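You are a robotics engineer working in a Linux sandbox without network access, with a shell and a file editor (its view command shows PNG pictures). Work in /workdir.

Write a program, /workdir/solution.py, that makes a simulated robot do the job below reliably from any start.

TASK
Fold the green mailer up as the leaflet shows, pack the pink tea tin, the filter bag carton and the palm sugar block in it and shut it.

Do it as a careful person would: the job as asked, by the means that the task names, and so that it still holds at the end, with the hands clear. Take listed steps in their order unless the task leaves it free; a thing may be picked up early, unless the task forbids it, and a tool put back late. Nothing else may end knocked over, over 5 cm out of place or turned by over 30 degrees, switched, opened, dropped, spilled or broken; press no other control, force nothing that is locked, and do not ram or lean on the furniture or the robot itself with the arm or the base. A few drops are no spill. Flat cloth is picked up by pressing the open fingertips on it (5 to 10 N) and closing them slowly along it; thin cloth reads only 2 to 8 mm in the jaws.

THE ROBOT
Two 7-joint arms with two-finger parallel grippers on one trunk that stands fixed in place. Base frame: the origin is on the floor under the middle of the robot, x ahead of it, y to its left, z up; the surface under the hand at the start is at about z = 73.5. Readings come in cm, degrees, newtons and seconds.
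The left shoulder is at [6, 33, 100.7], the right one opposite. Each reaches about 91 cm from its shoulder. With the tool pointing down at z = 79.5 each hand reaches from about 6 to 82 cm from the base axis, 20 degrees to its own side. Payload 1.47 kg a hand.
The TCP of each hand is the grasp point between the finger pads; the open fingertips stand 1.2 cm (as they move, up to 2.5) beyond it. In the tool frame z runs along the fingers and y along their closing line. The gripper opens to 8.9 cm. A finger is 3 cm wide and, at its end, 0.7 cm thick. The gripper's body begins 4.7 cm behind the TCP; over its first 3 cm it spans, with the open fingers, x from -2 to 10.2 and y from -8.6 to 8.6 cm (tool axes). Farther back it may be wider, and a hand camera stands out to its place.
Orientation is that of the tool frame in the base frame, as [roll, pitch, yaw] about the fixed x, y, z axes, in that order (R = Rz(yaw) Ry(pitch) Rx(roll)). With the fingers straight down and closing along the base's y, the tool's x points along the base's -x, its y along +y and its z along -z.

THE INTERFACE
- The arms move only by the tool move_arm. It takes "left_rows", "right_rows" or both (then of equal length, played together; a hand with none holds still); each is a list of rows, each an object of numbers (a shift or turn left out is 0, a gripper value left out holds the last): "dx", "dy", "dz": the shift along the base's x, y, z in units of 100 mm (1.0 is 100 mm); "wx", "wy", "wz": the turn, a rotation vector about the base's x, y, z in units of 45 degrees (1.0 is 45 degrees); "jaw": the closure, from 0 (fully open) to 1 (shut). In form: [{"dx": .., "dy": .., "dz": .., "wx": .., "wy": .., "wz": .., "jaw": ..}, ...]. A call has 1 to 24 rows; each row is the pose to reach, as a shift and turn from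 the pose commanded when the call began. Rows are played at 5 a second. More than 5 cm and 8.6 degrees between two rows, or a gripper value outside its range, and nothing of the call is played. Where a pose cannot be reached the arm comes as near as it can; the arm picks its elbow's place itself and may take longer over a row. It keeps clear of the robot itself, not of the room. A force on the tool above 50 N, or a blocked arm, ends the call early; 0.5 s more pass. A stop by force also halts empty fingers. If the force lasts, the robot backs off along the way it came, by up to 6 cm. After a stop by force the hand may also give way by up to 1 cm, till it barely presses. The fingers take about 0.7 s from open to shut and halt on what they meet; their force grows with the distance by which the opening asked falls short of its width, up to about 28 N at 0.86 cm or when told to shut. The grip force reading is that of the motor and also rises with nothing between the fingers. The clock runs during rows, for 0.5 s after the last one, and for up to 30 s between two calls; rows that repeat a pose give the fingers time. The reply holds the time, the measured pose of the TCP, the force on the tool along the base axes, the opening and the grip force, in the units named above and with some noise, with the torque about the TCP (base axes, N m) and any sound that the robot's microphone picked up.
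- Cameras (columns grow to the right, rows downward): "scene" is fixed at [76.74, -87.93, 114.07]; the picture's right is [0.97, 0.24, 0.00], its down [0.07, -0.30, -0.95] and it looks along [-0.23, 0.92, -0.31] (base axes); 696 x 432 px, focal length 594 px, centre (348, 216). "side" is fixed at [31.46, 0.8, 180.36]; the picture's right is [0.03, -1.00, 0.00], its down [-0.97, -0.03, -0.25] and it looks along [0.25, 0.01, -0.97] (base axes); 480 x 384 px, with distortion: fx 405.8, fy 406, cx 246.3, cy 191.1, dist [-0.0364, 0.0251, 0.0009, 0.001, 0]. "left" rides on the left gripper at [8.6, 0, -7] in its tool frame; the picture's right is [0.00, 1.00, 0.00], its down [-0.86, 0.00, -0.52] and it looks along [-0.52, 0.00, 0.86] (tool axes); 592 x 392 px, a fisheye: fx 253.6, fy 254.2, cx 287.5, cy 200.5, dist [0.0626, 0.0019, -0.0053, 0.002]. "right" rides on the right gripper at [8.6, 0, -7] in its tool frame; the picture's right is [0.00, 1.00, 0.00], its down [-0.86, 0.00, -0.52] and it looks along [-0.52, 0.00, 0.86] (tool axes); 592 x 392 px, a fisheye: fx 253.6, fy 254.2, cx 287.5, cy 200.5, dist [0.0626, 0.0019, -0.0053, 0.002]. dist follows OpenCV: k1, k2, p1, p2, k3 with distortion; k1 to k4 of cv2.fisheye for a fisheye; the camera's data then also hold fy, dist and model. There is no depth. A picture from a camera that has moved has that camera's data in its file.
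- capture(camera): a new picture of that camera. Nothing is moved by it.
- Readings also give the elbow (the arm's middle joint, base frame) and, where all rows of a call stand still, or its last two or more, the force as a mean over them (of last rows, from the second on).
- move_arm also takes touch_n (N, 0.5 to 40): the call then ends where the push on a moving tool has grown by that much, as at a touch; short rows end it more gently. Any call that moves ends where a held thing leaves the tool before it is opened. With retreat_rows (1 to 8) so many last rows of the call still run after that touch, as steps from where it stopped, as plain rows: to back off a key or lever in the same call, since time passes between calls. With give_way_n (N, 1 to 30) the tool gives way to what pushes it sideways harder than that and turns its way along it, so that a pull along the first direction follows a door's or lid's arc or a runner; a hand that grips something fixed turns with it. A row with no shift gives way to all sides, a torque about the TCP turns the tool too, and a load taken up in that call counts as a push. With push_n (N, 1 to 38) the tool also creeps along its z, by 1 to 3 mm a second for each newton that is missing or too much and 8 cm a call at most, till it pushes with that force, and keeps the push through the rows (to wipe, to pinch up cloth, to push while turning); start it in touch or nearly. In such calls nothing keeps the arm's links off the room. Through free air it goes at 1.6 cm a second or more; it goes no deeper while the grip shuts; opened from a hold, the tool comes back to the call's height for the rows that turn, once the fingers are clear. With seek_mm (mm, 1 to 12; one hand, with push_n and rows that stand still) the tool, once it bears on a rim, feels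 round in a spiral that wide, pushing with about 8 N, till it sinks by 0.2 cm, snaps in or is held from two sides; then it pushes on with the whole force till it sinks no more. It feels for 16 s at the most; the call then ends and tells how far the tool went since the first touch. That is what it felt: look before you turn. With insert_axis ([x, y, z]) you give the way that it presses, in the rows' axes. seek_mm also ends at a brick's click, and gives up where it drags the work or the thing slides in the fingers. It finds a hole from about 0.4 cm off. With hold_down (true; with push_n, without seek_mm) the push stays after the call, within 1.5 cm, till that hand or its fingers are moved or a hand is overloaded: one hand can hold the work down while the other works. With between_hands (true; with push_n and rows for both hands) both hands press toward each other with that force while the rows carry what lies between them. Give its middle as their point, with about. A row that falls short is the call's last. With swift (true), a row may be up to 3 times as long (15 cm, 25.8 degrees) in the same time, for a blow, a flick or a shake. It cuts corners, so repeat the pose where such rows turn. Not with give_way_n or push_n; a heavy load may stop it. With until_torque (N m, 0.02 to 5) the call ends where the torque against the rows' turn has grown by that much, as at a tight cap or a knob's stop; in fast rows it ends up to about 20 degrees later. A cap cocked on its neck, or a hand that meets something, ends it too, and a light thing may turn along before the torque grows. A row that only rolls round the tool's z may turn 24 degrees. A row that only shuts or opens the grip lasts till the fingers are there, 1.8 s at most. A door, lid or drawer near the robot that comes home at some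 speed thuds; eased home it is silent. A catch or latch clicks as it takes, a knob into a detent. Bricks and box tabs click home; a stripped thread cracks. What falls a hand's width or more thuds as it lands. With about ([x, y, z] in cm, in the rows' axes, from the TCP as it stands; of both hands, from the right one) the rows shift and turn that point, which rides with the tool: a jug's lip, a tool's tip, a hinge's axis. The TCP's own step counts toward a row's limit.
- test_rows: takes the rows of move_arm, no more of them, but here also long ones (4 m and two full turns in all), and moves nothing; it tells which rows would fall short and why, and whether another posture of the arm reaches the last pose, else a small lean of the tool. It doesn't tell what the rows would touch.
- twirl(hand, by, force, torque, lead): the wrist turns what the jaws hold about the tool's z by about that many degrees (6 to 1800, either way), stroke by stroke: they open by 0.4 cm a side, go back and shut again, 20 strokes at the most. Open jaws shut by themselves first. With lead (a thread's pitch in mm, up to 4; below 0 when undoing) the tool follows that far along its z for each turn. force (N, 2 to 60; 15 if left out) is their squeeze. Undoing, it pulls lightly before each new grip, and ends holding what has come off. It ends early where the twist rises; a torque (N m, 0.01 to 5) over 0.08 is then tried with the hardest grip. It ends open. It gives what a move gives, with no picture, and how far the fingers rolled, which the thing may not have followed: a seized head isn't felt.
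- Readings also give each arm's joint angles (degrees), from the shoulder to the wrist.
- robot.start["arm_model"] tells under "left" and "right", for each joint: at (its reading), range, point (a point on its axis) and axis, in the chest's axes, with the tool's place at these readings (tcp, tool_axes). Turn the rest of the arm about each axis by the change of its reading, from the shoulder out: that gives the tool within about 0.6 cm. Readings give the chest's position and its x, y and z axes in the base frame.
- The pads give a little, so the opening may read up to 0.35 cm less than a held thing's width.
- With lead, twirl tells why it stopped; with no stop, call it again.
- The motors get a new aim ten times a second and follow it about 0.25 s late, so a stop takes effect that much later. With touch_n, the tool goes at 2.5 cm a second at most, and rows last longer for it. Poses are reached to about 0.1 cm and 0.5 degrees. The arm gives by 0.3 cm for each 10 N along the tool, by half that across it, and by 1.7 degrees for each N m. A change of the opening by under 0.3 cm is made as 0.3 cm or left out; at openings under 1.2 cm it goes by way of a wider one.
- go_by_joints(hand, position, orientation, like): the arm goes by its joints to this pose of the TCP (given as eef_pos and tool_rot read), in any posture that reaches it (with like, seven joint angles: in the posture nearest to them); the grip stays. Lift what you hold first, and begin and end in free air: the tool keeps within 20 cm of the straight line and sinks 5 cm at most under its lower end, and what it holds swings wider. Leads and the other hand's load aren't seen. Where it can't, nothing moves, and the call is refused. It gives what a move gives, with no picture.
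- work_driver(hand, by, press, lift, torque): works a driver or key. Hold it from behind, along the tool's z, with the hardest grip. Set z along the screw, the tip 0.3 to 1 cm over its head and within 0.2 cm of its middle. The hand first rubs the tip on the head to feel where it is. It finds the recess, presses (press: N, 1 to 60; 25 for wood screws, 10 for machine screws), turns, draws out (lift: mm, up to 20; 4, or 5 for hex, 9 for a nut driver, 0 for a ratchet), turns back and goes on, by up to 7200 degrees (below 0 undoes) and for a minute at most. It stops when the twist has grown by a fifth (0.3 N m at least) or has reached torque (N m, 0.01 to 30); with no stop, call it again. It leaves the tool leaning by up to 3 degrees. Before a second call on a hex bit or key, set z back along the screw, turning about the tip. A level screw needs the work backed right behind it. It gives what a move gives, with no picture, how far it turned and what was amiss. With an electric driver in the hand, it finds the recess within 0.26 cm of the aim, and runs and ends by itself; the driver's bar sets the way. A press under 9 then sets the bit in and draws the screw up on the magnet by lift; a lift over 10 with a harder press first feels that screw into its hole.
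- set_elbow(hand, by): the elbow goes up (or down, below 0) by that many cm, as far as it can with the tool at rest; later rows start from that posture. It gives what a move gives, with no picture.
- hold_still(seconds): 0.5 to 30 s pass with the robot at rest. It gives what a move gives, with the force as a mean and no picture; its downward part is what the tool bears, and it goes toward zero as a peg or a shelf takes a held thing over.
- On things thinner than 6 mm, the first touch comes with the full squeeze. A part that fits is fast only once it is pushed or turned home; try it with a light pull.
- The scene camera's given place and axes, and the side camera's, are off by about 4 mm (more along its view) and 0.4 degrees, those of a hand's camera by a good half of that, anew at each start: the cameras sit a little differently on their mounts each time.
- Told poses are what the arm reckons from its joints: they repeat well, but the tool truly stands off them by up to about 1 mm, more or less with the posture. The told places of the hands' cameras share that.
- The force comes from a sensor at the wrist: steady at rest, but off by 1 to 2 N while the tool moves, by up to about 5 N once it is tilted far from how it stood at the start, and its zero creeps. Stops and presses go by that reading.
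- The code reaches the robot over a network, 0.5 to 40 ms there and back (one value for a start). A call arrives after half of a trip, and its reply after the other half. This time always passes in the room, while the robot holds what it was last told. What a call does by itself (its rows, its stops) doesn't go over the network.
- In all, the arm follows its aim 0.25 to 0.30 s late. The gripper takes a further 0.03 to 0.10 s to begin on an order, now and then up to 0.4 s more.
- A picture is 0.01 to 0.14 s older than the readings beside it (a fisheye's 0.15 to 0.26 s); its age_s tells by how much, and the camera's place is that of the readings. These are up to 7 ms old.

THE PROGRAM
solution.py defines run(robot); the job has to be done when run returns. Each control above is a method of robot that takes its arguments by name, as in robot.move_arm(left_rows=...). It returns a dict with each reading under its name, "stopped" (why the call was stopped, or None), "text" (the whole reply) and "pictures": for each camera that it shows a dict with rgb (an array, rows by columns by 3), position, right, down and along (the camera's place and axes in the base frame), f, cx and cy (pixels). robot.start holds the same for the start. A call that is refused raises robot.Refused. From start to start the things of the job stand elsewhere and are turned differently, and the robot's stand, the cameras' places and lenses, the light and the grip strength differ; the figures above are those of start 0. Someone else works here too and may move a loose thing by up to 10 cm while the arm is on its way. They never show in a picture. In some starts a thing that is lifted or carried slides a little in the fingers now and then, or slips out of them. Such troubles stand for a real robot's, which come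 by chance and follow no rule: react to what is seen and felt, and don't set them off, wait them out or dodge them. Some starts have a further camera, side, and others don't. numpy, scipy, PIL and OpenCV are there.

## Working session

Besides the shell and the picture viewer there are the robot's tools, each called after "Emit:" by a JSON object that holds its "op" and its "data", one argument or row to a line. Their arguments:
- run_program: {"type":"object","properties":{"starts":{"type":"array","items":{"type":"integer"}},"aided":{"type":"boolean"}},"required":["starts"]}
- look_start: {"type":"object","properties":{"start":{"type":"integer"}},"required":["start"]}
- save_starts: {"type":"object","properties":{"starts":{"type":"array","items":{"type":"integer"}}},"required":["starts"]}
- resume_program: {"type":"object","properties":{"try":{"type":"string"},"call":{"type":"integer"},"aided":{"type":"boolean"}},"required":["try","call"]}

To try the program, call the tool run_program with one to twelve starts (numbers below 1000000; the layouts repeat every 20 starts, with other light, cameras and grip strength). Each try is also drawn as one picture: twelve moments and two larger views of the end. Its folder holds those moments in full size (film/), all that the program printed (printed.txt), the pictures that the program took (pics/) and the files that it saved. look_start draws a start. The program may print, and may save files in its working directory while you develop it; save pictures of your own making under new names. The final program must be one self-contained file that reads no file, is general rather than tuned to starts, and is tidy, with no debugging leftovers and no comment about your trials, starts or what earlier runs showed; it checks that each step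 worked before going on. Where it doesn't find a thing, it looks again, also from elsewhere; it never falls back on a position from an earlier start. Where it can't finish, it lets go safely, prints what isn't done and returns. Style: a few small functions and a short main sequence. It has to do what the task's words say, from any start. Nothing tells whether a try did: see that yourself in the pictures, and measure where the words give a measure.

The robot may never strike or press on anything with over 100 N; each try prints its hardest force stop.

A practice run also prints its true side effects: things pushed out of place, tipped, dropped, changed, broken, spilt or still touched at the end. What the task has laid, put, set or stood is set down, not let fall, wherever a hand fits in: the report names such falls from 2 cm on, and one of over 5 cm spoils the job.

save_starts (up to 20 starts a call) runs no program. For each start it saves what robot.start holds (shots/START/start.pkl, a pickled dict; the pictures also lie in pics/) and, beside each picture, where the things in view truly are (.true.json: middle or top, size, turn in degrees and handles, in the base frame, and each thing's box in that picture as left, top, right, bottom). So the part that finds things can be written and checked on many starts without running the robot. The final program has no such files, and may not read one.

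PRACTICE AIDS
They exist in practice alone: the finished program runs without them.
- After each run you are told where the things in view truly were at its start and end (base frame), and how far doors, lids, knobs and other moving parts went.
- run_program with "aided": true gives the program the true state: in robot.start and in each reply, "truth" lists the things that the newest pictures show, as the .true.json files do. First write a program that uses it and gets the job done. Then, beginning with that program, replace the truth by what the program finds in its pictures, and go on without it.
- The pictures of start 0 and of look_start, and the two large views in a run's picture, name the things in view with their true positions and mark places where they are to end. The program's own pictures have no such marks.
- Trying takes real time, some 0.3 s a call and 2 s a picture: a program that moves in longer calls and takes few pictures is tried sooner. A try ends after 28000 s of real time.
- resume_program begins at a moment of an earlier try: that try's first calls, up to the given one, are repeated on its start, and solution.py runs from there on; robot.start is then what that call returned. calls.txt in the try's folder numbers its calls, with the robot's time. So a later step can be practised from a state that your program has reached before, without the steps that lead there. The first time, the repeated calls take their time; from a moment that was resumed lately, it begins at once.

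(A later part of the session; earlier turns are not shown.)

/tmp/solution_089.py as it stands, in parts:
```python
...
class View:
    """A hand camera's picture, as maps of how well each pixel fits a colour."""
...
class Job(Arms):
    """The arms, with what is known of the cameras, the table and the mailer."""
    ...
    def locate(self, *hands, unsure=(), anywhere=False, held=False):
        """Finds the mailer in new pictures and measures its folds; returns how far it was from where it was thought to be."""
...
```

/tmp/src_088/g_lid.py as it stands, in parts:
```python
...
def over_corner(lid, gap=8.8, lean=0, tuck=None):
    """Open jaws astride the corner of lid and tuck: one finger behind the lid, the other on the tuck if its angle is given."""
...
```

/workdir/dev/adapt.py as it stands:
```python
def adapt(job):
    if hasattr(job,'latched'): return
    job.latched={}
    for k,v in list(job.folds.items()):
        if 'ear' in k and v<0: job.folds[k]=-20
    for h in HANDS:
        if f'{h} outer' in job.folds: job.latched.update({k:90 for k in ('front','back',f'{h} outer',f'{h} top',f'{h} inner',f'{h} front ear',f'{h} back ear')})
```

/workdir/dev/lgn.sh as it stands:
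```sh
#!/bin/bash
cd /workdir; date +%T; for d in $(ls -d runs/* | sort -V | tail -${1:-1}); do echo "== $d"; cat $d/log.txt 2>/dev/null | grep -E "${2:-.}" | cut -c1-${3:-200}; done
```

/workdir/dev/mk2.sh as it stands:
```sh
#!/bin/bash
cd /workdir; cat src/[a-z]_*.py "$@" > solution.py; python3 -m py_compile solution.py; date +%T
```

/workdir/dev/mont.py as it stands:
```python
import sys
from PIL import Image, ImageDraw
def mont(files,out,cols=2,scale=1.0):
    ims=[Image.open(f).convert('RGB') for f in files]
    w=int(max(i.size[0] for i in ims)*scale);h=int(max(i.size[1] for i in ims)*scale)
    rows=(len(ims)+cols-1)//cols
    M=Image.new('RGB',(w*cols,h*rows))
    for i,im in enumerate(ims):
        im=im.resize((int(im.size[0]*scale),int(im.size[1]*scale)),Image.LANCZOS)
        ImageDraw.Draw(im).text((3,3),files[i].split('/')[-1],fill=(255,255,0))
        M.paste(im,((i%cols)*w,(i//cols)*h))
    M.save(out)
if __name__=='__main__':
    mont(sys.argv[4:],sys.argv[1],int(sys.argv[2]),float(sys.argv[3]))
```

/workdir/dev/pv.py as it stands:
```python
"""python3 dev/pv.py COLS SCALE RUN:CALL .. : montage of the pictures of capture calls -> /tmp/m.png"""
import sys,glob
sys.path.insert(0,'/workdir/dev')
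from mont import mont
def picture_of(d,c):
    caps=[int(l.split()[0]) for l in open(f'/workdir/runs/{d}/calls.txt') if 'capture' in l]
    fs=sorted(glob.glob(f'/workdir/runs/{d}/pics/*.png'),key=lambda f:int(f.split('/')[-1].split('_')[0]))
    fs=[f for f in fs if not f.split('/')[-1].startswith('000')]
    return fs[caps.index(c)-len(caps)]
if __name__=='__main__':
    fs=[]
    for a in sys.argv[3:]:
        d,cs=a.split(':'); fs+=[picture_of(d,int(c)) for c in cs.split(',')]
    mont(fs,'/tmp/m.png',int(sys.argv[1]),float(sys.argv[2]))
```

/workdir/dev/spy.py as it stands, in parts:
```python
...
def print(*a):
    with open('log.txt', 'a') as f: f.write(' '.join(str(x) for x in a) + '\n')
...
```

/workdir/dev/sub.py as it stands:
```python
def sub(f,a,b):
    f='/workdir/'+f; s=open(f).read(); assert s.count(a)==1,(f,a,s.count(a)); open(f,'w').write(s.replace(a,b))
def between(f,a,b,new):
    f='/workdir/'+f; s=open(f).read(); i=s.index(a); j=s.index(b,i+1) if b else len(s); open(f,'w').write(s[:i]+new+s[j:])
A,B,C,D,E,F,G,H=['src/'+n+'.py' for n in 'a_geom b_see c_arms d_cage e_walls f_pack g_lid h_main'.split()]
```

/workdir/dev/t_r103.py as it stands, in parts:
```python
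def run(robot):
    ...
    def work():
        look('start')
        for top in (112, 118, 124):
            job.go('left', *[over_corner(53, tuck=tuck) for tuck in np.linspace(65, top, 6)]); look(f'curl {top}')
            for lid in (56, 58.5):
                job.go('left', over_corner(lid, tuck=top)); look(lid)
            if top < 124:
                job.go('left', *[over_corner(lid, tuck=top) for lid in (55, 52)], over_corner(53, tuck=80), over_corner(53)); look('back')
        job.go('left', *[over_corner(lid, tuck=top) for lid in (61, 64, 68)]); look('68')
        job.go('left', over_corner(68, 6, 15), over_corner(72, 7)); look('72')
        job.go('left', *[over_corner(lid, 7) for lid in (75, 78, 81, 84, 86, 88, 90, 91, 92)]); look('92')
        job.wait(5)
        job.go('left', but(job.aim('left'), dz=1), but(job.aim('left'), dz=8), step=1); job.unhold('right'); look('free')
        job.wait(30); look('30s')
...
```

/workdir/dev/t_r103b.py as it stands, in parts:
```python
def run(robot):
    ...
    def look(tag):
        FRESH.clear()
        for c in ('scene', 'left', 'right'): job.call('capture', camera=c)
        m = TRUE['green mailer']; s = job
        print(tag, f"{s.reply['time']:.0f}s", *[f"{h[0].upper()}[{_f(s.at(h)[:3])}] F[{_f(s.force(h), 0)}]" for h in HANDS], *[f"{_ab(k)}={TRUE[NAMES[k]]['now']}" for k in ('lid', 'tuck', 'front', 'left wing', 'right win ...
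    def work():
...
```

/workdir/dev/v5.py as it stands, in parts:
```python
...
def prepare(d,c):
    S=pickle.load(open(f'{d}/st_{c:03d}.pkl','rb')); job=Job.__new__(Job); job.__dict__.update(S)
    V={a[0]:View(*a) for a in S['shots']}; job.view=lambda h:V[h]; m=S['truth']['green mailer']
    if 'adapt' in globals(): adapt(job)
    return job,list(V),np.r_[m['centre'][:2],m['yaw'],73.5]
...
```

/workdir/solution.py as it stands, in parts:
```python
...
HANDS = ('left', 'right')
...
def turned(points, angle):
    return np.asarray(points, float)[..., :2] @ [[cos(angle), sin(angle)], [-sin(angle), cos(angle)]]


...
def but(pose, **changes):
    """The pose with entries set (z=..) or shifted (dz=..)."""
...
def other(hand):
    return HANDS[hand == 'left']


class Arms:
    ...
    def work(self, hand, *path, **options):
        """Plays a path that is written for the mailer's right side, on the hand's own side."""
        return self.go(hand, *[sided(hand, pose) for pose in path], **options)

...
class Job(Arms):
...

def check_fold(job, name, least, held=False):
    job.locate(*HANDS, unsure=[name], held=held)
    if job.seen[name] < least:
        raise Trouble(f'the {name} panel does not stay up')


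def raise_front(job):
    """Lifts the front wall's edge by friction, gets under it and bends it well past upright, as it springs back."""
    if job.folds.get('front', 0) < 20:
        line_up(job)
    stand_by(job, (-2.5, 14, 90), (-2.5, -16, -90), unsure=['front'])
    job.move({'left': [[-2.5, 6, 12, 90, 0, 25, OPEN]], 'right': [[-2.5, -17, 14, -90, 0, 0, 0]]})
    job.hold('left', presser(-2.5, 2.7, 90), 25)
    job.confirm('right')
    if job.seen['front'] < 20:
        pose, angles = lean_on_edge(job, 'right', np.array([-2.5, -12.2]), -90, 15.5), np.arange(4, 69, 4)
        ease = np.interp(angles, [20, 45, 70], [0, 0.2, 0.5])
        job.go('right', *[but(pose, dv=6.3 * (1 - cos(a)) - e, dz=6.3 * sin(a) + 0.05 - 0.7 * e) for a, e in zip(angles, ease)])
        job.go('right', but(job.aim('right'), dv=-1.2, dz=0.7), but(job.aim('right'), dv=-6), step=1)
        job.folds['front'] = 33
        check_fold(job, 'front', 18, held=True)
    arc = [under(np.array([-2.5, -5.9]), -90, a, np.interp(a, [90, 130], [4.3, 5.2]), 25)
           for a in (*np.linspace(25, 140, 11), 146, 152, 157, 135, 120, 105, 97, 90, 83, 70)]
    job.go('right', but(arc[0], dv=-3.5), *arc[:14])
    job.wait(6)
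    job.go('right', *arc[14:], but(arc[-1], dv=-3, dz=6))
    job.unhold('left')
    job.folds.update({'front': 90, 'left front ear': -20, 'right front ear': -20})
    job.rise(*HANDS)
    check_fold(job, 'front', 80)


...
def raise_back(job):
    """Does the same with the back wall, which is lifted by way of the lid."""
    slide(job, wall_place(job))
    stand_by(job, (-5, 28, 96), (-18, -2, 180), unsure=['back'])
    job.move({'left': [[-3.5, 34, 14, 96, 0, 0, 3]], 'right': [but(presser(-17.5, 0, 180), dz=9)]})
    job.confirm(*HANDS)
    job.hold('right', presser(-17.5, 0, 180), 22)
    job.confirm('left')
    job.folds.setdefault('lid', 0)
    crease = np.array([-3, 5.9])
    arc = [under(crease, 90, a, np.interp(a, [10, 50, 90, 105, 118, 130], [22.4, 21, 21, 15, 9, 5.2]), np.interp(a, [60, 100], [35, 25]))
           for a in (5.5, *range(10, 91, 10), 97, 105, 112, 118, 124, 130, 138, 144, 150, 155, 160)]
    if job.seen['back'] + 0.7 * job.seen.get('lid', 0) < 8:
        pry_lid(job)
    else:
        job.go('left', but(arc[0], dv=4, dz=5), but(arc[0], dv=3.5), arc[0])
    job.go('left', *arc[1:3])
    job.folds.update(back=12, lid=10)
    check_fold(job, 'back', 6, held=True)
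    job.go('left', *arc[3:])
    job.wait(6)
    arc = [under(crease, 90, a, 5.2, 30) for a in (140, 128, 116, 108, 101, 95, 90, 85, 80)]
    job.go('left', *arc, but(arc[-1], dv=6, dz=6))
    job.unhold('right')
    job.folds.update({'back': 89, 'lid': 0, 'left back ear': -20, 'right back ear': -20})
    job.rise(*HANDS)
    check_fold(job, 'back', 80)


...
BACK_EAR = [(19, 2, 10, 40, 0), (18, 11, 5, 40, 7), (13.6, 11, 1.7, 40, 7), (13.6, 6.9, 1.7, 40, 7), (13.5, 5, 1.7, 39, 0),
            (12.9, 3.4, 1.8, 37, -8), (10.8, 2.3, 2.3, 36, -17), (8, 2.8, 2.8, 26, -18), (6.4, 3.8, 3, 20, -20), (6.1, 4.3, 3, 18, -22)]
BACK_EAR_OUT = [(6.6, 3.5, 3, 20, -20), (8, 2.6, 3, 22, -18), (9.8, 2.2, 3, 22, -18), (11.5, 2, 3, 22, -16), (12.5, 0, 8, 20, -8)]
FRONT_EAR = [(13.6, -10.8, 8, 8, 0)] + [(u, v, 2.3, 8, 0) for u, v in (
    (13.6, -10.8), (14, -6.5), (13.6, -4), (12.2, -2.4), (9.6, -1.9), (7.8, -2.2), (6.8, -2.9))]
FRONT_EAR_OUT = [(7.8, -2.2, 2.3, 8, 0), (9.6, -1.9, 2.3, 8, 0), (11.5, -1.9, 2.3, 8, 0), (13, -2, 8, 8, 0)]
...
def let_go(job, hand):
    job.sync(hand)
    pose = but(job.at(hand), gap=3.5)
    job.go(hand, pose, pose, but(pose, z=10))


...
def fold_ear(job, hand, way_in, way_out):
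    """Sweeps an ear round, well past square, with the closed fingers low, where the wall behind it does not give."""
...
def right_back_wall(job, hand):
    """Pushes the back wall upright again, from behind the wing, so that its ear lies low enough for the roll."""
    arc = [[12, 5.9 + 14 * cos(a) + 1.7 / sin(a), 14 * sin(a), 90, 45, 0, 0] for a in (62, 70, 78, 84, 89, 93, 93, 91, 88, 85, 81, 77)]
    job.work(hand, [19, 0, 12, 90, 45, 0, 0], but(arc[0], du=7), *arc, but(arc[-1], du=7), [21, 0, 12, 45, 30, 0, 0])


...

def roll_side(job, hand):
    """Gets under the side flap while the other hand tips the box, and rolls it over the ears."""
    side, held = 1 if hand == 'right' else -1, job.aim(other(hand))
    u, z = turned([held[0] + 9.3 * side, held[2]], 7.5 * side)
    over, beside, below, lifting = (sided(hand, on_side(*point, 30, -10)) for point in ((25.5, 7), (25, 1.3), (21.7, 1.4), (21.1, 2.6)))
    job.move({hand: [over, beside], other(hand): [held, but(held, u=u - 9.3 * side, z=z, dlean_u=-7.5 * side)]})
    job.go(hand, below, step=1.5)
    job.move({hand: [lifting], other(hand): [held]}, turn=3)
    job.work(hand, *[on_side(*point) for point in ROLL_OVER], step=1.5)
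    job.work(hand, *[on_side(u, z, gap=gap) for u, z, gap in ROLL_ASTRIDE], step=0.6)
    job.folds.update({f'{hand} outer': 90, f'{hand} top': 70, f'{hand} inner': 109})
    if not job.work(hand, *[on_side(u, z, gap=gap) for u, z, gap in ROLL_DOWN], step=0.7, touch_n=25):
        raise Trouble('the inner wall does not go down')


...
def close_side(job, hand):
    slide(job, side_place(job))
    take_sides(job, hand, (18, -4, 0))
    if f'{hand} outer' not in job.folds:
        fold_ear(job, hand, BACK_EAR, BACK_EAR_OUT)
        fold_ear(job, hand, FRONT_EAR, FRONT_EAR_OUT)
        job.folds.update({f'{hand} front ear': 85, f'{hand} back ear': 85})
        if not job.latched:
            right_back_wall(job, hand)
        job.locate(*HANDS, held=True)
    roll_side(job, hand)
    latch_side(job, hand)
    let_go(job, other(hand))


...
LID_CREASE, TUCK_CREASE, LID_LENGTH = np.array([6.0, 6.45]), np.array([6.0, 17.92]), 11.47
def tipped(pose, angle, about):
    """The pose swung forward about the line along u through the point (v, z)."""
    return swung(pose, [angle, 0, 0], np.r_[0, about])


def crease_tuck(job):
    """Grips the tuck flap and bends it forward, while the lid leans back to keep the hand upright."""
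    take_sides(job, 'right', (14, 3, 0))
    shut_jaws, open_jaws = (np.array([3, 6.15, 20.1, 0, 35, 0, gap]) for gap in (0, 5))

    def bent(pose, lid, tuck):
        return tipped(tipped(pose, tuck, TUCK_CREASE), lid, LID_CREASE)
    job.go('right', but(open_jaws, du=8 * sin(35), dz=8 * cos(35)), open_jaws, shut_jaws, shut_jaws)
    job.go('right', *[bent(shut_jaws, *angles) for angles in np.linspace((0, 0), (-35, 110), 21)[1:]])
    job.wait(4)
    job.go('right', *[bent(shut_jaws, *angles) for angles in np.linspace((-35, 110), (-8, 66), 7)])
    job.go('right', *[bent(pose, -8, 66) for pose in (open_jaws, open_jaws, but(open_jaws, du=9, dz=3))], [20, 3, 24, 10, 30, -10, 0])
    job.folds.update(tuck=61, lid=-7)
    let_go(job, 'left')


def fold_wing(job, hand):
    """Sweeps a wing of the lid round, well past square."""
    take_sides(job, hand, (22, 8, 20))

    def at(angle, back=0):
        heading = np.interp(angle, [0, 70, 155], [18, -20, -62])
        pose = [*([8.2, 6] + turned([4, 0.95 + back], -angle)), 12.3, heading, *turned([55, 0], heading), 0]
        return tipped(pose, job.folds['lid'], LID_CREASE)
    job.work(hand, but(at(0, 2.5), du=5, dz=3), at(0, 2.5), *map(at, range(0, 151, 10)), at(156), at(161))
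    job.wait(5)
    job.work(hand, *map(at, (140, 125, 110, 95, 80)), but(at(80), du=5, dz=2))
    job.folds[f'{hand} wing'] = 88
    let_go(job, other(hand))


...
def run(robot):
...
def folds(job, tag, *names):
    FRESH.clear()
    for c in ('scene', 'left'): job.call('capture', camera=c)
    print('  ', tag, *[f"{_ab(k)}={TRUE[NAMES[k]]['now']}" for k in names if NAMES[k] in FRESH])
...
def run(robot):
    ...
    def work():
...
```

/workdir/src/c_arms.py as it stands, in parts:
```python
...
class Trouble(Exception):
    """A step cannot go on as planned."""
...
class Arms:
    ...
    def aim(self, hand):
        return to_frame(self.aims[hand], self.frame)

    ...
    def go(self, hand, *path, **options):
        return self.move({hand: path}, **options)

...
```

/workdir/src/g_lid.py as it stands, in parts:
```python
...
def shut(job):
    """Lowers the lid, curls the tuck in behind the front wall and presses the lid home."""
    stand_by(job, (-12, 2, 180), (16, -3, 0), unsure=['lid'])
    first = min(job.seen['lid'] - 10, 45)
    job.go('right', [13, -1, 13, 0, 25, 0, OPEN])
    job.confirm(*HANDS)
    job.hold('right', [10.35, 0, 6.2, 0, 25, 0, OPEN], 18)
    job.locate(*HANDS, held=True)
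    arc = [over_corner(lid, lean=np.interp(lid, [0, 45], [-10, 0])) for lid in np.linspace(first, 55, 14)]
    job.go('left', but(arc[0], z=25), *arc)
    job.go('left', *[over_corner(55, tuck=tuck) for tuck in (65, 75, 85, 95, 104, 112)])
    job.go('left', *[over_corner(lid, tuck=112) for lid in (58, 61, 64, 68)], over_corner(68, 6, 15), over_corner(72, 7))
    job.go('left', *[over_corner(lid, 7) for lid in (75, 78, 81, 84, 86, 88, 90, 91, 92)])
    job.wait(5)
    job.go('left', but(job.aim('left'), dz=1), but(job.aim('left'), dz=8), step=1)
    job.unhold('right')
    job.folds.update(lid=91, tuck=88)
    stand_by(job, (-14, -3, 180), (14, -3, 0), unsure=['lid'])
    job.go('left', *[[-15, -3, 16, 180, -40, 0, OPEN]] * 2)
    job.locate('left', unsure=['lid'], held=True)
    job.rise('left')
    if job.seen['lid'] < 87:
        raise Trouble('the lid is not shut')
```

Emit:
{"op": "resume_program", "data": {
  "try": "089_start103",
  "call": 394,
  "aided": true
}}

```text
start 103: the program ran to its end; ended at 724 s after 53 calls; force stops 0; side effects: none; picture: runs/093_start103/film.png
truly, at the start (base frame, cm): green mailer middle [40.2, 10.9, 73.6], turned -47.0 degrees; pink tea tin middle [54.0, -26.8, 75.4], turned -98.0 degrees; green mailer inside top [40.5, 11.2, 73.8], turned -47.0 degrees; filter bag carton middle [62.8, -28.6, 75.3], turned -107.0 degrees; palm sugar block middle [71.6, -30.4, 75.3], turned -99.0 degrees; order board middle [62.8, -28.6, 73.9], turned -102.0 degrees; green mailer front wall middle [33.6, 4.7, 73.6], turned to 0.0 degrees (shut 90.0, open 0.0); green mailer right front ear middle [41.7, -3.7, 73.6], turned to -0.0 degrees (shut 90.0, open 0.0); green mailer right inner wall middle [53.5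, -3.2, 73.6], turned to 0.0 degrees (shut 90.0, open 0.0); green mailer back wall middle [46.8, 17.1, 73.6], turned to -0.0 degrees (shut 90.0, open 0.0); green mailer left outer wall middle [31.6, 20.0, 73.6], turned to -0.0 degrees (shut 90.0, open 0.0); green mailer left front ear middle [25.7, 13.2, 73.6], turned to -0.0 degrees (shut 90.0, open 0.0); green mailer right outer wall middle [48.8, 1.8, 73.6], turned to -0.0 degrees (shut 90.0, open 0.0); green mailer right wall top middle [51.2, -0.7, 73.6], turned to 0.0 degrees (shut 90.0, open 0.0); green mailer left wall top middle [29.2, 22.5, 73.6], turned to 0.0 degrees (shut 90.0, open 0.0); green mailer left back ear middle [38.7, 25.5, 73.6], turned to 0.0 degrees (shut 90.0, open 0.0)
truly, at the end (base frame, cm): green mailer middle [49.7, 15.3, 73.6], turned -90.0 degrees; pink tea tin middle [52.8, 14.2, 74.8], turned 90.0 degrees; green mailer inside top [50.1, 15.3, 73.8], turned -90.0 degrees; filter bag carton middle [47.5, 13.9, 74.7], turned 90.0 degrees; palm sugar block middle [50.3, 20.6, 74.7], turned -1.0 degrees; green mailer right wall top middle [49.8, 6.3, 79.9], turned to 92.5 degrees (shut 90.0, open 0.0); green mailer right lid wing middle [49.8, 7.0, 77.4], turned to 89.0 degrees (shut 90.0, open 0.0); green mailer right outer wall middle [49.8, 5.9, 76.8], turned to 89.6 degrees (shut 90.0, open 0.0); green mailer right inner wall middle [49.8, 6.6, 76.8], turned to 86.8 degrees (shut 90.0, open 0.0); green mailer lid middle [49.7, 15.3, 79.7], turned to 91.1 degrees (shut 90.0, open 0.0); green mailer tuck flap middle [44.1, 15.3, 76.7], turned to 88.5 degrees (shut 90.0, open 0.0); green mailer back wall middle [55.5, 15.3, 76.8], turned to 91.2 degrees (shut 90.0, open 0.0); green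 mailer front wall middle [43.8, 15.3, 76.8], turned to 89.2 degrees (shut 90.0, open 0.0); green mailer left wall top middle [49.7, 24.3, 79.9], turned to 91.8 degrees (shut 90.0, open 0.0); green mailer left lid wing middle [49.7, 23.5, 77.4], turned to 90.7 degrees (shut 90.0, open 0.0); green mailer left front ear middle [46.4, 24.3, 76.7], turned to 89.5 degrees (shut 90.0, open 0.0)
truly, parts that move: green mailer front wall turns from 90 (shut) to 0 (open) degrees: 0 at the start, 0 to 90 on the way, 89.2 at the end; green mailer right front ear turns from 90 (shut) to 0 (open) degrees: -0 at the start, -0 to 90 on the way, 90 at the end; green mailer right inner wall turns from 90 (shut) to 0 (open) degrees: 0 at the start, 0 to 86.8 on the way, 86.8 at the end; green mailer back wall turns from 90 (shut) to 0 (open) degrees: -0 at the start, -0 to 91.2 on the way, 91.2 at the end; green mailer left outer wall turns from 90 (shut) to 0 (open) degrees: -0 at the start, -0 to -0 on the way, -0 at the end; green mailer left front ear turns from 90 (shut) to 0 (open) degrees: -0 at the start, -0 to 89.5 on the way, 89.5 at the end; green mailer right outer wall turns from 90 (shut) to 0 (open) degrees: -0 at the start, -0 to 90.4 on the way, 89.6 at the end; green mailer right wall top turns from 90 (shut) to 0 (open) degrees: 0 at the start, 0 to 92.6 on the way, 92.5 at the end
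```

```bash
cd /workdir && dev/lgn.sh 1 . 200
```

```text
21:57:17
== runs/093_start103
start 661s L[4.50,-5.25,11.91] F[0,2,2] o 8.88 8.8 51.8 60.6 tip -8.22,11.40 err[0.14,-0.00 -1.3]
curl 112 664s L[4.52,-2.70,11.45] F[-0,-3,3] o 3.31 3.6 55.4 109.0 tip -4.96,7.54 err[0.14,-0.10 -0.3]
56 665s L[4.52,-2.95,10.96] F[-0,-3,4] o 3.31 3.6 58.6 108.9 tip -5.01,6.93 err[0.14,-0.10 -0.3]
58.5 666s L[4.50,-3.15,10.54] F[-0,-3,3] o 3.31 3.6 61.4 108.3 tip -5.08,6.40 err[0.14,-0.10 -0.3]
back 668s L[4.50,-5.09,12.07] F[-1,2,1] o 8.83 8.8 50.8 63.2 tip -8.03,11.41 err[0.14,-0.10 -0.3]
curl 118 670s L[4.50,-2.61,11.42] F[-0,-4,4] o 3.12 3.35 56.9 111.5 tip -4.74,7.20 err[0.14,-0.10 -0.3]
56 671s L[4.51,-2.78,10.94] F[-0,-3,3] o 3.12 3.35 60.2 112.5 tip -4.67,6.57 err[0.14,-0.10 -0.3]
58.5 671s L[4.49,-2.97,10.48] F[-1,-4,3] o 3.12 3.35 63.1 111.9 tip -4.72,6.03 err[0.14,-0.10 -0.3]
back 674s L[4.55,-5.07,12.06] F[-1,2,1] o 8.8 8.8 51.2 65.2 tip -7.98,11.13 err[0.14,-0.10 -0.3]
curl 124 676s L[4.50,-2.42,11.38] F[-0,-4,4] o 2.88 3.08 58.0 116.4 tip -4.28,6.93 err[0.14,-0.20 -0.3]
56 677s L[4.51,-2.67,10.91] F[0,-3,3] o 2.83 3.08 60.0 116.2 tip -4.31,6.57 err[0.24,-0.20 -0.3]
58.5 678s L[4.53,-2.85,10.56] F[1,-3,3] o 2.88 3.08 62.0 115.8 tip -4.34,6.21 err[0.24,-0.20 -0.3]
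68 679s L[4.48,-3.40,9.05] F[-1,-3,3] o 2.95 3.08 70.2 116.3 tip -4.15,4.74 err[0.24,-0.20 -0.3]
72 681s L[4.54,-5.47,9.63] F[-0,2,2] o 6.79 7.0 70.6 103.2 tip -5.43,4.66 err[0.24,-0.20 -0.3]
92 684s L[4.54,-5.96,6.69] F[-1,1,4] o 6.79 7.0 91.1 88.5 tip -5.51,0.60 err[0.24,-0.20 -0.3]
free 693s L[4.48,-5.94,14.59] F[-1,0,0] o 6.76 7.0 91.1 88.5 tip -5.51,0.60 err[0.24,-0.20 -0.3]
30s 724s L[4.48,-5.93,14.59] F[-0,0,0] o 6.76 7.0 91.1 88.5 tip -5.51,0.60 err[0.24,-0.20 -0.3]
```

```bash
cd /workdir && export OMP_NUM_THREADS=1 && cat > /tmp/e.py <<'EOF'
exec(open('/workdir/dev/sub.py').read())
sub(G, "np.linspace(first, 55, 14)]", "np.linspace(first, 53, 14)]")
between(G, "    job.go('left', *[over_corner(55, tuck=tuck)", "    job.go('left', *[over_corner(lid, 7)", """    job.go('left', *[over_corner(53, tuck=tuck) for tuck in (65, 77, 89, 101, 112, 123, 123, 123)])
    if not job.go('left', *[over_corner(lid, tuck=123) for lid in (56, 59, 62, 65, 68)], touch_n=8):
        raise Trouble('the tuck does not go in')
    job.go('left', over_corner(68, 6, 15), over_corner(72, 7))
""")
EOF
python3 /tmp/e.py; sed -n 70,135p runs/089_start105/calls.txt | awk '{printf "%s:%s:%s ", $1,$2,substr($4,1,4)}'
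```

```text
70:113.0:move 71:113.0:capt 72:113.1:capt 73:116.0:go_b 74:121.3:go_b 75:121.3:capt 76:121.4:capt 77:124.8:move 78:124.8:capt 79:124.8:capt 80:126.5:move 81:127.7:move 82:127.7:capt 83:129.3:move 84:130.9:move 85:132.6:move 86:134.8:move 87:135.6:move 88:136.8:move 89:137.9:move 90:139.8:move 91:143.0:move 92:144.5:move 93:144.5:capt 94:144.6:capt 95:146.8:move 96:148.7:move 97:149.7:move 98:151.0:go_b 99:156.0:go_b 100:156.0:capt 101:156.1:capt 102:158.4:go_b 103:163.7:go_b 104:163.7:capt 105:163.7:capt 106:166.7:move 107:166.7:capt 108:166.8:capt 109:168.7:move 110:169.8:move 111:169.8:capt 112:171.4:move 113:172.8:move 114:173.8:move 115:176.3:move 116:177.1:move 117:178.2:move 118:179.4:move 119:181.3:move 120:184.5:move 121:186.2:move 122:186.2:capt 123:186.2:capt 124:189.7:move 125:191.7:move 126:198.2:hold 127:201.1:move 128:202.1:move 129:204.2:move 130:204.2:capt 131:204.2:capt 132:206.7:go_b 133:211.5:go_b 134:211.6:capt 135:211.6:capt 
```

```bash
cd /workdir && export OMP_NUM_THREADS=1 && python3 dev/pv.py 3 0.9 089_start105:82,93,94,111,122,123
```

```text
(no output)
```

View /tmp/m.png

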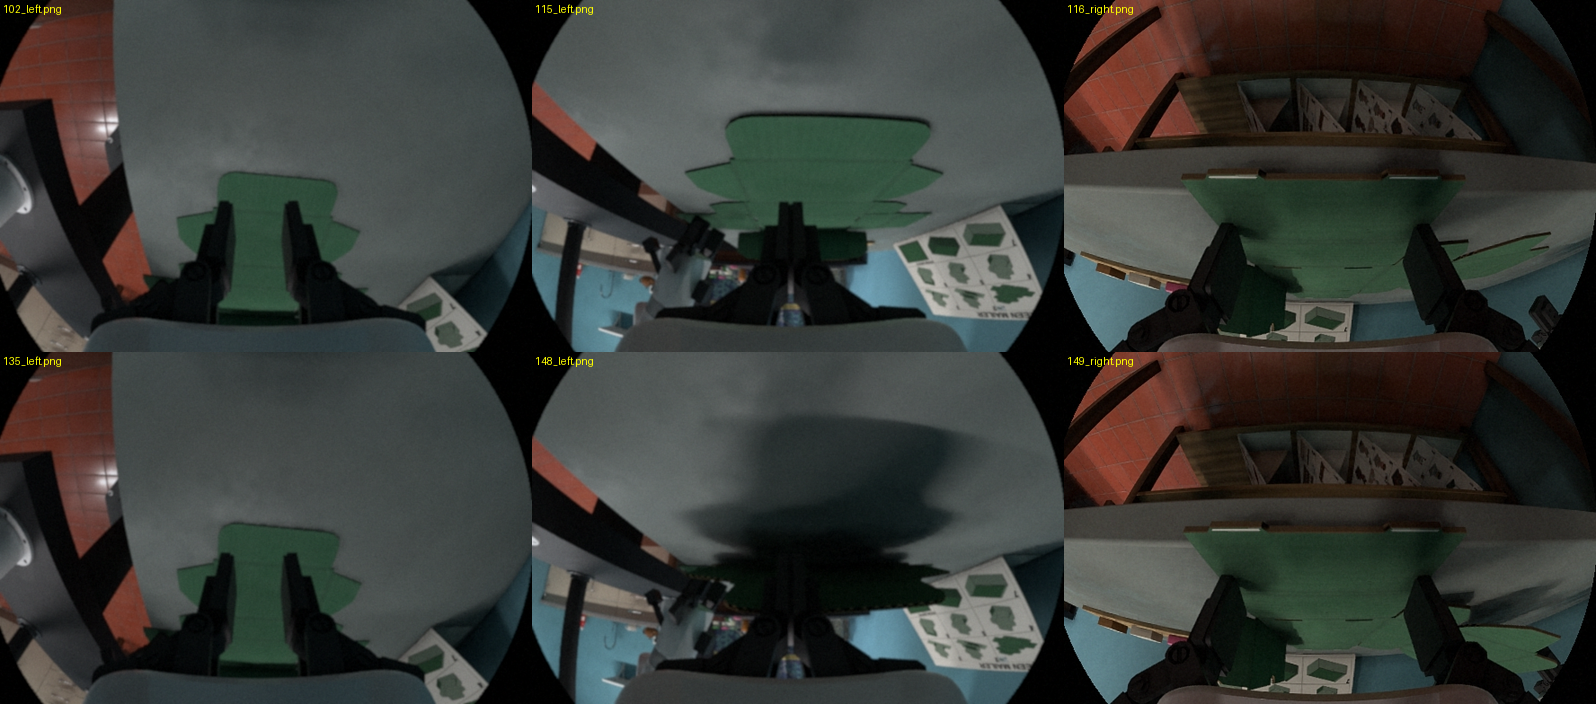

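```bash
cd /workdir && export OMP_NUM_THREADS=1 && dev/mk2.sh && grep -E "^#|^step" runs/088_start97/log.txt | awk '/close_side left/{p=1} {print}' | grep -vE "good|look_in_box" | cut -c1-110 | sed -n '20,200p' | awk '{print $1,$2,$3}' | tr '\n' ';'
```

```text
21:58:52
#123 212s check_fold;#131 230s check_fold;step raise_back True;#135 238s overview;#139 242s confirm;#148 261s stand_by;#151 264s confirm;#154 267s steady;#166 298s close_side;step close_side left;#184 339s stand_by;#187 342s confirm;#190 344s steady;#200 366s close_side;step close_side right;#218 410s stand_by;#234 436s confirm;#237 439s confirm;step pack palm;#266 483s stand_by;#282 509s confirm;#285 512s confirm;step pack pink;#326 580s stand_by;#342 608s confirm;#345 610s confirm;step pack filter;#358 627s stand_by;step make_room True;#391 668s stand_by;#394 671s confirm;#397 673s steady;step crease_tuck True;#408 700s stand_by;#411 702s confirm;#414 704s steady;step fold_wing right;#424 727s stand_by;#427 729s confirm;#430 731s steady;step fold_wing left;#442 753s stand_by;#445 756s confirm;#449 759s shut;#462 784s stand_by;#464 787s shut;step shut True;
```

```bash
cd /workdir && export OMP_NUM_THREADS=1 && cat > dev/chk.py <<'EOF'
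import sys,glob,pickle,re
sys.path.insert(0,'/workdir')
import importlib.util
import numpy as np
spec=importlib.util.spec_from_file_location('sol','/tmp/solution_089.py'); S=importlib.util.module_from_spec(spec); spec.loader.exec_module(S)
def load(d,c):
    P=pickle.load(open(f'{d}/st_{c:03d}.pkl','rb'))
    job=S.Job.__new__(S.Job); job.__dict__.update(P); job.views=[S.View(*a) for a in P['shots']]
    vs=dict((v.hand,v) for v in job.views); job.view=lambda h:vs[h]
    return job,P['truth']
N={'tuck':'tuck flap','left wing':'left lid wing','right wing':'right lid wing'}
for _h in S.HANDS:
    for k in ('front ear','back ear'): N[f'{_h} {k}']=f'{_h} {k}'
if __name__=='__main__':
  mode=sys.argv[1]
  for d in sys.argv[2:]:
    L=open(d+'/log.txt').read(); out=[]
    if mode=='lid':
        cs=[int(c) for c in re.findall(r'#(\d+) \d+s stand_by',L[L.index('step make_room'):])][:4]; names=['tuck','right wing','left wing']
        jobs=[(c,names) for c in cs]
    else:
        cs=[int(c) for c in re.findall(r'#(\d+) \d+s close_side',L)][:2]
        jobs=[(c,[f'{h} front ear',f'{h} back ear']) for c,h in zip(cs,S.HANDS)]
    for c,names in jobs:
        o=''
        for n in names:
            job,T=load(d,c)
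            try: job.locate(*S.HANDS,unsure=[n],held=True); o+=f" {job.seen[n]:3.0f}/{T[N[n]]['now']:3.0f}"
            except S.Trouble: o+=' ---/---'
        out.append(o)
    print(d[-7:],' |'.join(out),flush=True)
EOF
(python3 dev/chk.py lid runs/088_start{69,80,84,86,90,91} > /tmp/a.txt &  python3 dev/chk.py lid runs/088_start9[3-8] > /tmp/b.txt; wait); cat /tmp/a.txt /tmp/b.txt; (python3 dev/chk.py ear runs/088_start{69,80,84,86,90,91} > /tmp/a.txt &  python3 dev/chk.py ear runs/088_start9[3-8] > /tmp/b.txt; wait); cat /tmp/a.txt /tmp/b.txt
```

```text
start69   -3/  1  -1/ -1   5/  1 |  43/ 61   0/ -1   5/  1 |  55/ 60  81/ 90  -4/  1 |  33/ 60  63/ 90  27/ 90
start80   -2/  1   0/ -1   2/  0 |  57/ 61   0/ -1   3/  0 |  42/ 61  65/ 86  -2/  0 |  45/ 60  41/ 86  36/ 87
start84   -1/  1   0/ -1   3/  1 |  43/ 60   0/ -1   3/  0 |  53/ 60  62/ 90  -3/  0 |  29/ 60  42/ 89  29/ 87
start86   -2/  1  -1/ -1   3/  1 |  43/ 60   0/ -1   5/  1 |  57/ 60  65/ 89  -3/  1 |  30/ 60  81/ 89  27/ 90
start90   -2/  1  -1/ -1   4/  0 |  43/ 61   0/ -1   4/  0 |  54/ 61  81/ 89  -4/  0 |  30/ 61  34/ 89  27/ 91
start91   -1/  1  -1/ -1   4/  1 |  43/ 61   0/ -1   5/  1 |  46/ 61  81/ 87  -2/  1 |  29/ 60  36/ 87  29/ 89
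start93   -2/  1  -1/ -1   3/  1 |  44/ 61   0/ -1   3/  1 |  59/ 60  75/ 91  -4/  1 |  24/ 60  32/ 90  26/ 90
start94   -2/  1   1/ -1   2/  1 |  43/ 60   0/ -1   4/  1 |  56/ 60  90/ 89  -2/  1 |  24/ 60  51/ 89  66/ 90
start95   -1/  1  -0/ -1   4/  1 |  43/ 61   0/ -1   4/  1 |  43/ 61  84/ 86  -3/  1 |  24/ 61  54/ 86  70/ 90
start96   -3/  1   2/ -1   3/  1 |  42/ 61   0/ -1   5/  1 |  54/ 61  75/ 90  -4/  1 |  29/ 61  39/ 90  27/ 91
start97   -4/  1   4/ -1   2/  1 |  43/ 61   0/ -1   4/  1 |  43/ 61  55/ 85  -8/  1 |  60/ 60  81/ 85  28/ 90
start98   -2/  1   0/ -1   3/  1 |  44/ 61   0/ -1   4/  1 |  54/ 61  75/ 88  -4/  1 |  28/ 61  36/ 88  29/ 90
start69   29/ 87  39/ 89 |  15/ 87  81/ 93
start80   26/ 86  14/ 89 |  30/ 86  85/ 92
start84   26/ 86  51/ 88 |  19/ 86  35/ 93
start86   29/ 87   4/ 89 |  33/ 87  35/ 93
start90   28/ 87  15/ 90 |  24/ 87  36/ 93
start91   72/ 87  39/ 86 |  27/ 87  30/ 93
start93   26/ 86  -0/ 88 |  24/ 88  91/ 93
start94   29/ 86   3/ 88 |  20/ 88  39/ 92
start95   28/ 87  33/ 89 |  15/ 86  30/ 93
start96   30/ 86  27/ 89 |  78/ 85  30/ 93
start97   69/ 87  30/ 89 |  27/ 87  30/ 93
start98   90/ 86   5/ 88 |  14/ 86  39/ 92
```

```bash
cd /workdir && for d in runs/088_*; do sed -n '/step raise_back/,/step close_side right/p' $d/log.txt | grep -E " (steady|close_side) \[" | sed -E 's/.* (steady|close_side) \[[^]]*\] (q[0-9.]+) err(\[[^]]*\]).*/\1 \2 \3/' | tr '\n' ' '; echo; done
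```

```text
steady q0.83 [-0.03,-0.10 -0.7] close_side q0.79 [-0.19,-0.12 0.4] steady q0.73 [0.04,-0.09 0.6] close_side q0.77 [0.04,0.03 0.7] 
steady q0.80 [0.03,-0.11 -0.1] close_side q0.82 [0.21,-0.17 0.2] steady q0.80 [0.04,-0.02 0.5] close_side q0.82 [0.02,0.03 1.0] 
steady q0.80 [-0.07,-0.02 -0.2] close_side q0.86 [0.03,-0.17 0.2] steady q0.77 [-0.09,0.02 0.4] close_side q0.83 [0.02,-0.05 0.1] 
steady q0.82 [0.07,-0.07 -0.1] close_side q0.79 [0.05,-0.01 0.9] steady q0.75 [0.02,-0.03 0.5] close_side q0.78 [0.02,0.03 0.8] 
steady q0.80 [0.15,-0.09 -0.5] close_side q0.85 [0.16,-0.16 -0.0] steady q0.74 [0.05,0.04 -0.2] close_side q0.79 [0.09,-0.05 -0.5] 
steady q0.83 [0.03,-0.14 -0.8] close_side q0.82 [0.07,-0.19 0.6] steady q0.76 [-0.00,-0.05 0.4] close_side q0.83 [0.07,-0.07 0.4] 
steady q0.79 [-0.05,-0.09 0.2] close_side q0.89 [0.08,-0.08 0.2] steady q0.79 [-0.02,-0.02 0.8] close_side q0.77 [0.02,0.05 1.0] 
steady q0.82 [0.07,-0.12 -0.5] close_side q0.84 [0.04,-0.10 -0.1] steady q0.75 [-0.03,-0.17 -0.2] close_side q0.80 [-0.06,-0.14 -0.0] 
steady q0.81 [0.06,-0.12 -1.1] close_side q0.80 [0.06,-0.05 -0.9] steady q0.78 [-0.01,-0.07 0.1] close_side q0.80 [-0.03,-0.04 0.1] 
steady q0.77 [0.05,-0.12 -1.3] close_side q0.65 [0.06,-0.15 -1.1] steady q0.77 [0.05,0.07 -0.6] close_side q0.87 [0.15,0.04 -0.8] 
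steady q0.83 [0.21,-0.17 -1.0] close_side q0.62 [0.05,-0.12 -0.6] steady q0.74 [0.10,-0.07 -0.4] close_side q0.70 [0.19,-0.08 -0.5] 
steady q0.82 [0.01,-0.15 -0.1] close_side q0.78 [0.05,-0.22 0.5] steady q0.79 [-0.03,-0.08 0.5] close_side q0.76 [0.02,-0.17 0.2] 
```

```bash
cd /workdir && cat > /tmp/e.py <<'EOF'
exec(open('/workdir/dev/sub.py').read())
between(E, "def check_fold(job", "def raise_front", '''def check_folds(job, names, least, held=False):
    """Makes sure that the panels are seen folded by at least that angle."""
    job.locate(*HANDS, unsure=names, held=held)
    for name in names:
        if job.seen[name] < least:
            raise Trouble(f'the {name} panel is not folded')


''')
sub(E, "check_fold(job, 'front', 18", "check_folds(job, ['front'], 18")
sub(E, "check_fold(job, 'front', 80", "check_folds(job, ['front'], 80")
sub(E, "check_fold(job, 'back', 6", "check_folds(job, ['back'], 6")
sub(E, "check_fold(job, 'back', 80", "check_folds(job, ['back'], 80")
between(E, "    if f'{hand} outer' not in job.folds:", "    roll_side(job, hand)\n", '''    if f'{hand} outer' not in job.folds:
        ears = {f'{hand} front ear': 85, f'{hand} back ear': 85}
        fold_ear(job, hand, BACK_EAR, BACK_EAR_OUT)
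        fold_ear(job, hand, FRONT_EAR, FRONT_EAR_OUT)
        if not job.latched:
            right_back_wall(job, hand)
        job.work(hand, [20, -4, 24, 0, 0, 0, 0])
        check_flaps(job, ears, held=True)
''')
sub(E, "def raise_front(job):", '''def check_flaps(job, folds, held=False):
    """Makes sure that flaps no longer stick out. Their exact angles do not show against the green behind them."""
    job.folds.update(folds)
    check_folds(job, list(folds), 12, held)
    job.folds.update(folds)


def raise_front(job):''')
sub(G, """    job.folds.update(tuck=61, lid=-7)
    let_go(job, 'left')
""", """    job.folds['lid'] = -7
    check_flaps(job, {'tuck': 61}, held=True)
    let_go(job, 'left')
""")
sub(G, """    job.folds[f'{hand} wing'] = 88
    let_go(job, other(hand))
""", """    job.work(hand, [24, 0, 26, 0, 0, 0, 0])
    check_flaps(job, {f'{hand} wing': 88}, held=True)
    let_go(job, other(hand))
""")
EOF
python3 /tmp/e.py; python3 - <<'EOF'
import sys; sys.path.insert(0,'/workdir')
import subprocess; subprocess.run('/workdir/dev/mk2.sh')
from solution import *
def at(angle, back=0):
    heading = np.interp(angle, [0, 70, 155], [18, -20, -62])
    pose = [*([8.2, 6] + turned([4, 0.95 + back], -angle)), 12.3, heading, *turned([55, 0], heading), 0]
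    return tipped(pose, -7, LID_CREASE)
print(np.round(but(at(80), du=5, dz=2),1))
EOF
```

```text
22:01:15
[ 14.8   3.   14.7 -28.2  49.1 -18.    0. ]
```

```bash
cd /workdir && sed -i 's/job.work(hand, \[24, 0, 26, 0, 0, 0, 0\])/job.work(hand, [22, -5, 26, 0, 0, 0, 0])/' src/g_lid.py && cat > dev/f3.py <<'EOF'
_fit = fit
LASTSHARE = [0]
def fit(views, colour, *a, **k):
    r = _fit(views, colour, *a, **k)
    if colour == 'card': LASTSHARE[0] = r[1]
    return r
Job.share = property(lambda s: LASTSHARE[0], lambda s, v: None)
EOF
cat > dev/t_pre.py <<'EOF'
_take_sides = take_sides
def take_sides(job, hand, place):
    _take_sides(job, hand, place)
    who = traceback.extract_stack()[-2].name
    pose, folds = {'close_side': ([20, -4, 24, 0, 0, 0, 0], {f'{hand} front ear': 85, f'{hand} back ear': 85}), 'crease_tuck': ([20, 3, 24, 10, 30, -10, 0], {'tuck': 61}), 'fold_wing': ([22, -5, 26, 0, 0, 0, 0], {f'{hand} wing': 88})}[who]
    keep, frame, back = dict(job.folds), job.frame, job.aim(hand)
    job.work(hand, pose, pose)
    job.folds.update(folds)
    job.locate(*HANDS, unsure=list(folds), held=True)
    job.folds, job.frame = keep, frame
    job.go(hand, back)
EOF
dev/mk2.sh dev/spy.py dev/f2.py dev/f3.py dev/t_pre.py
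```

```text
22:01:41
```

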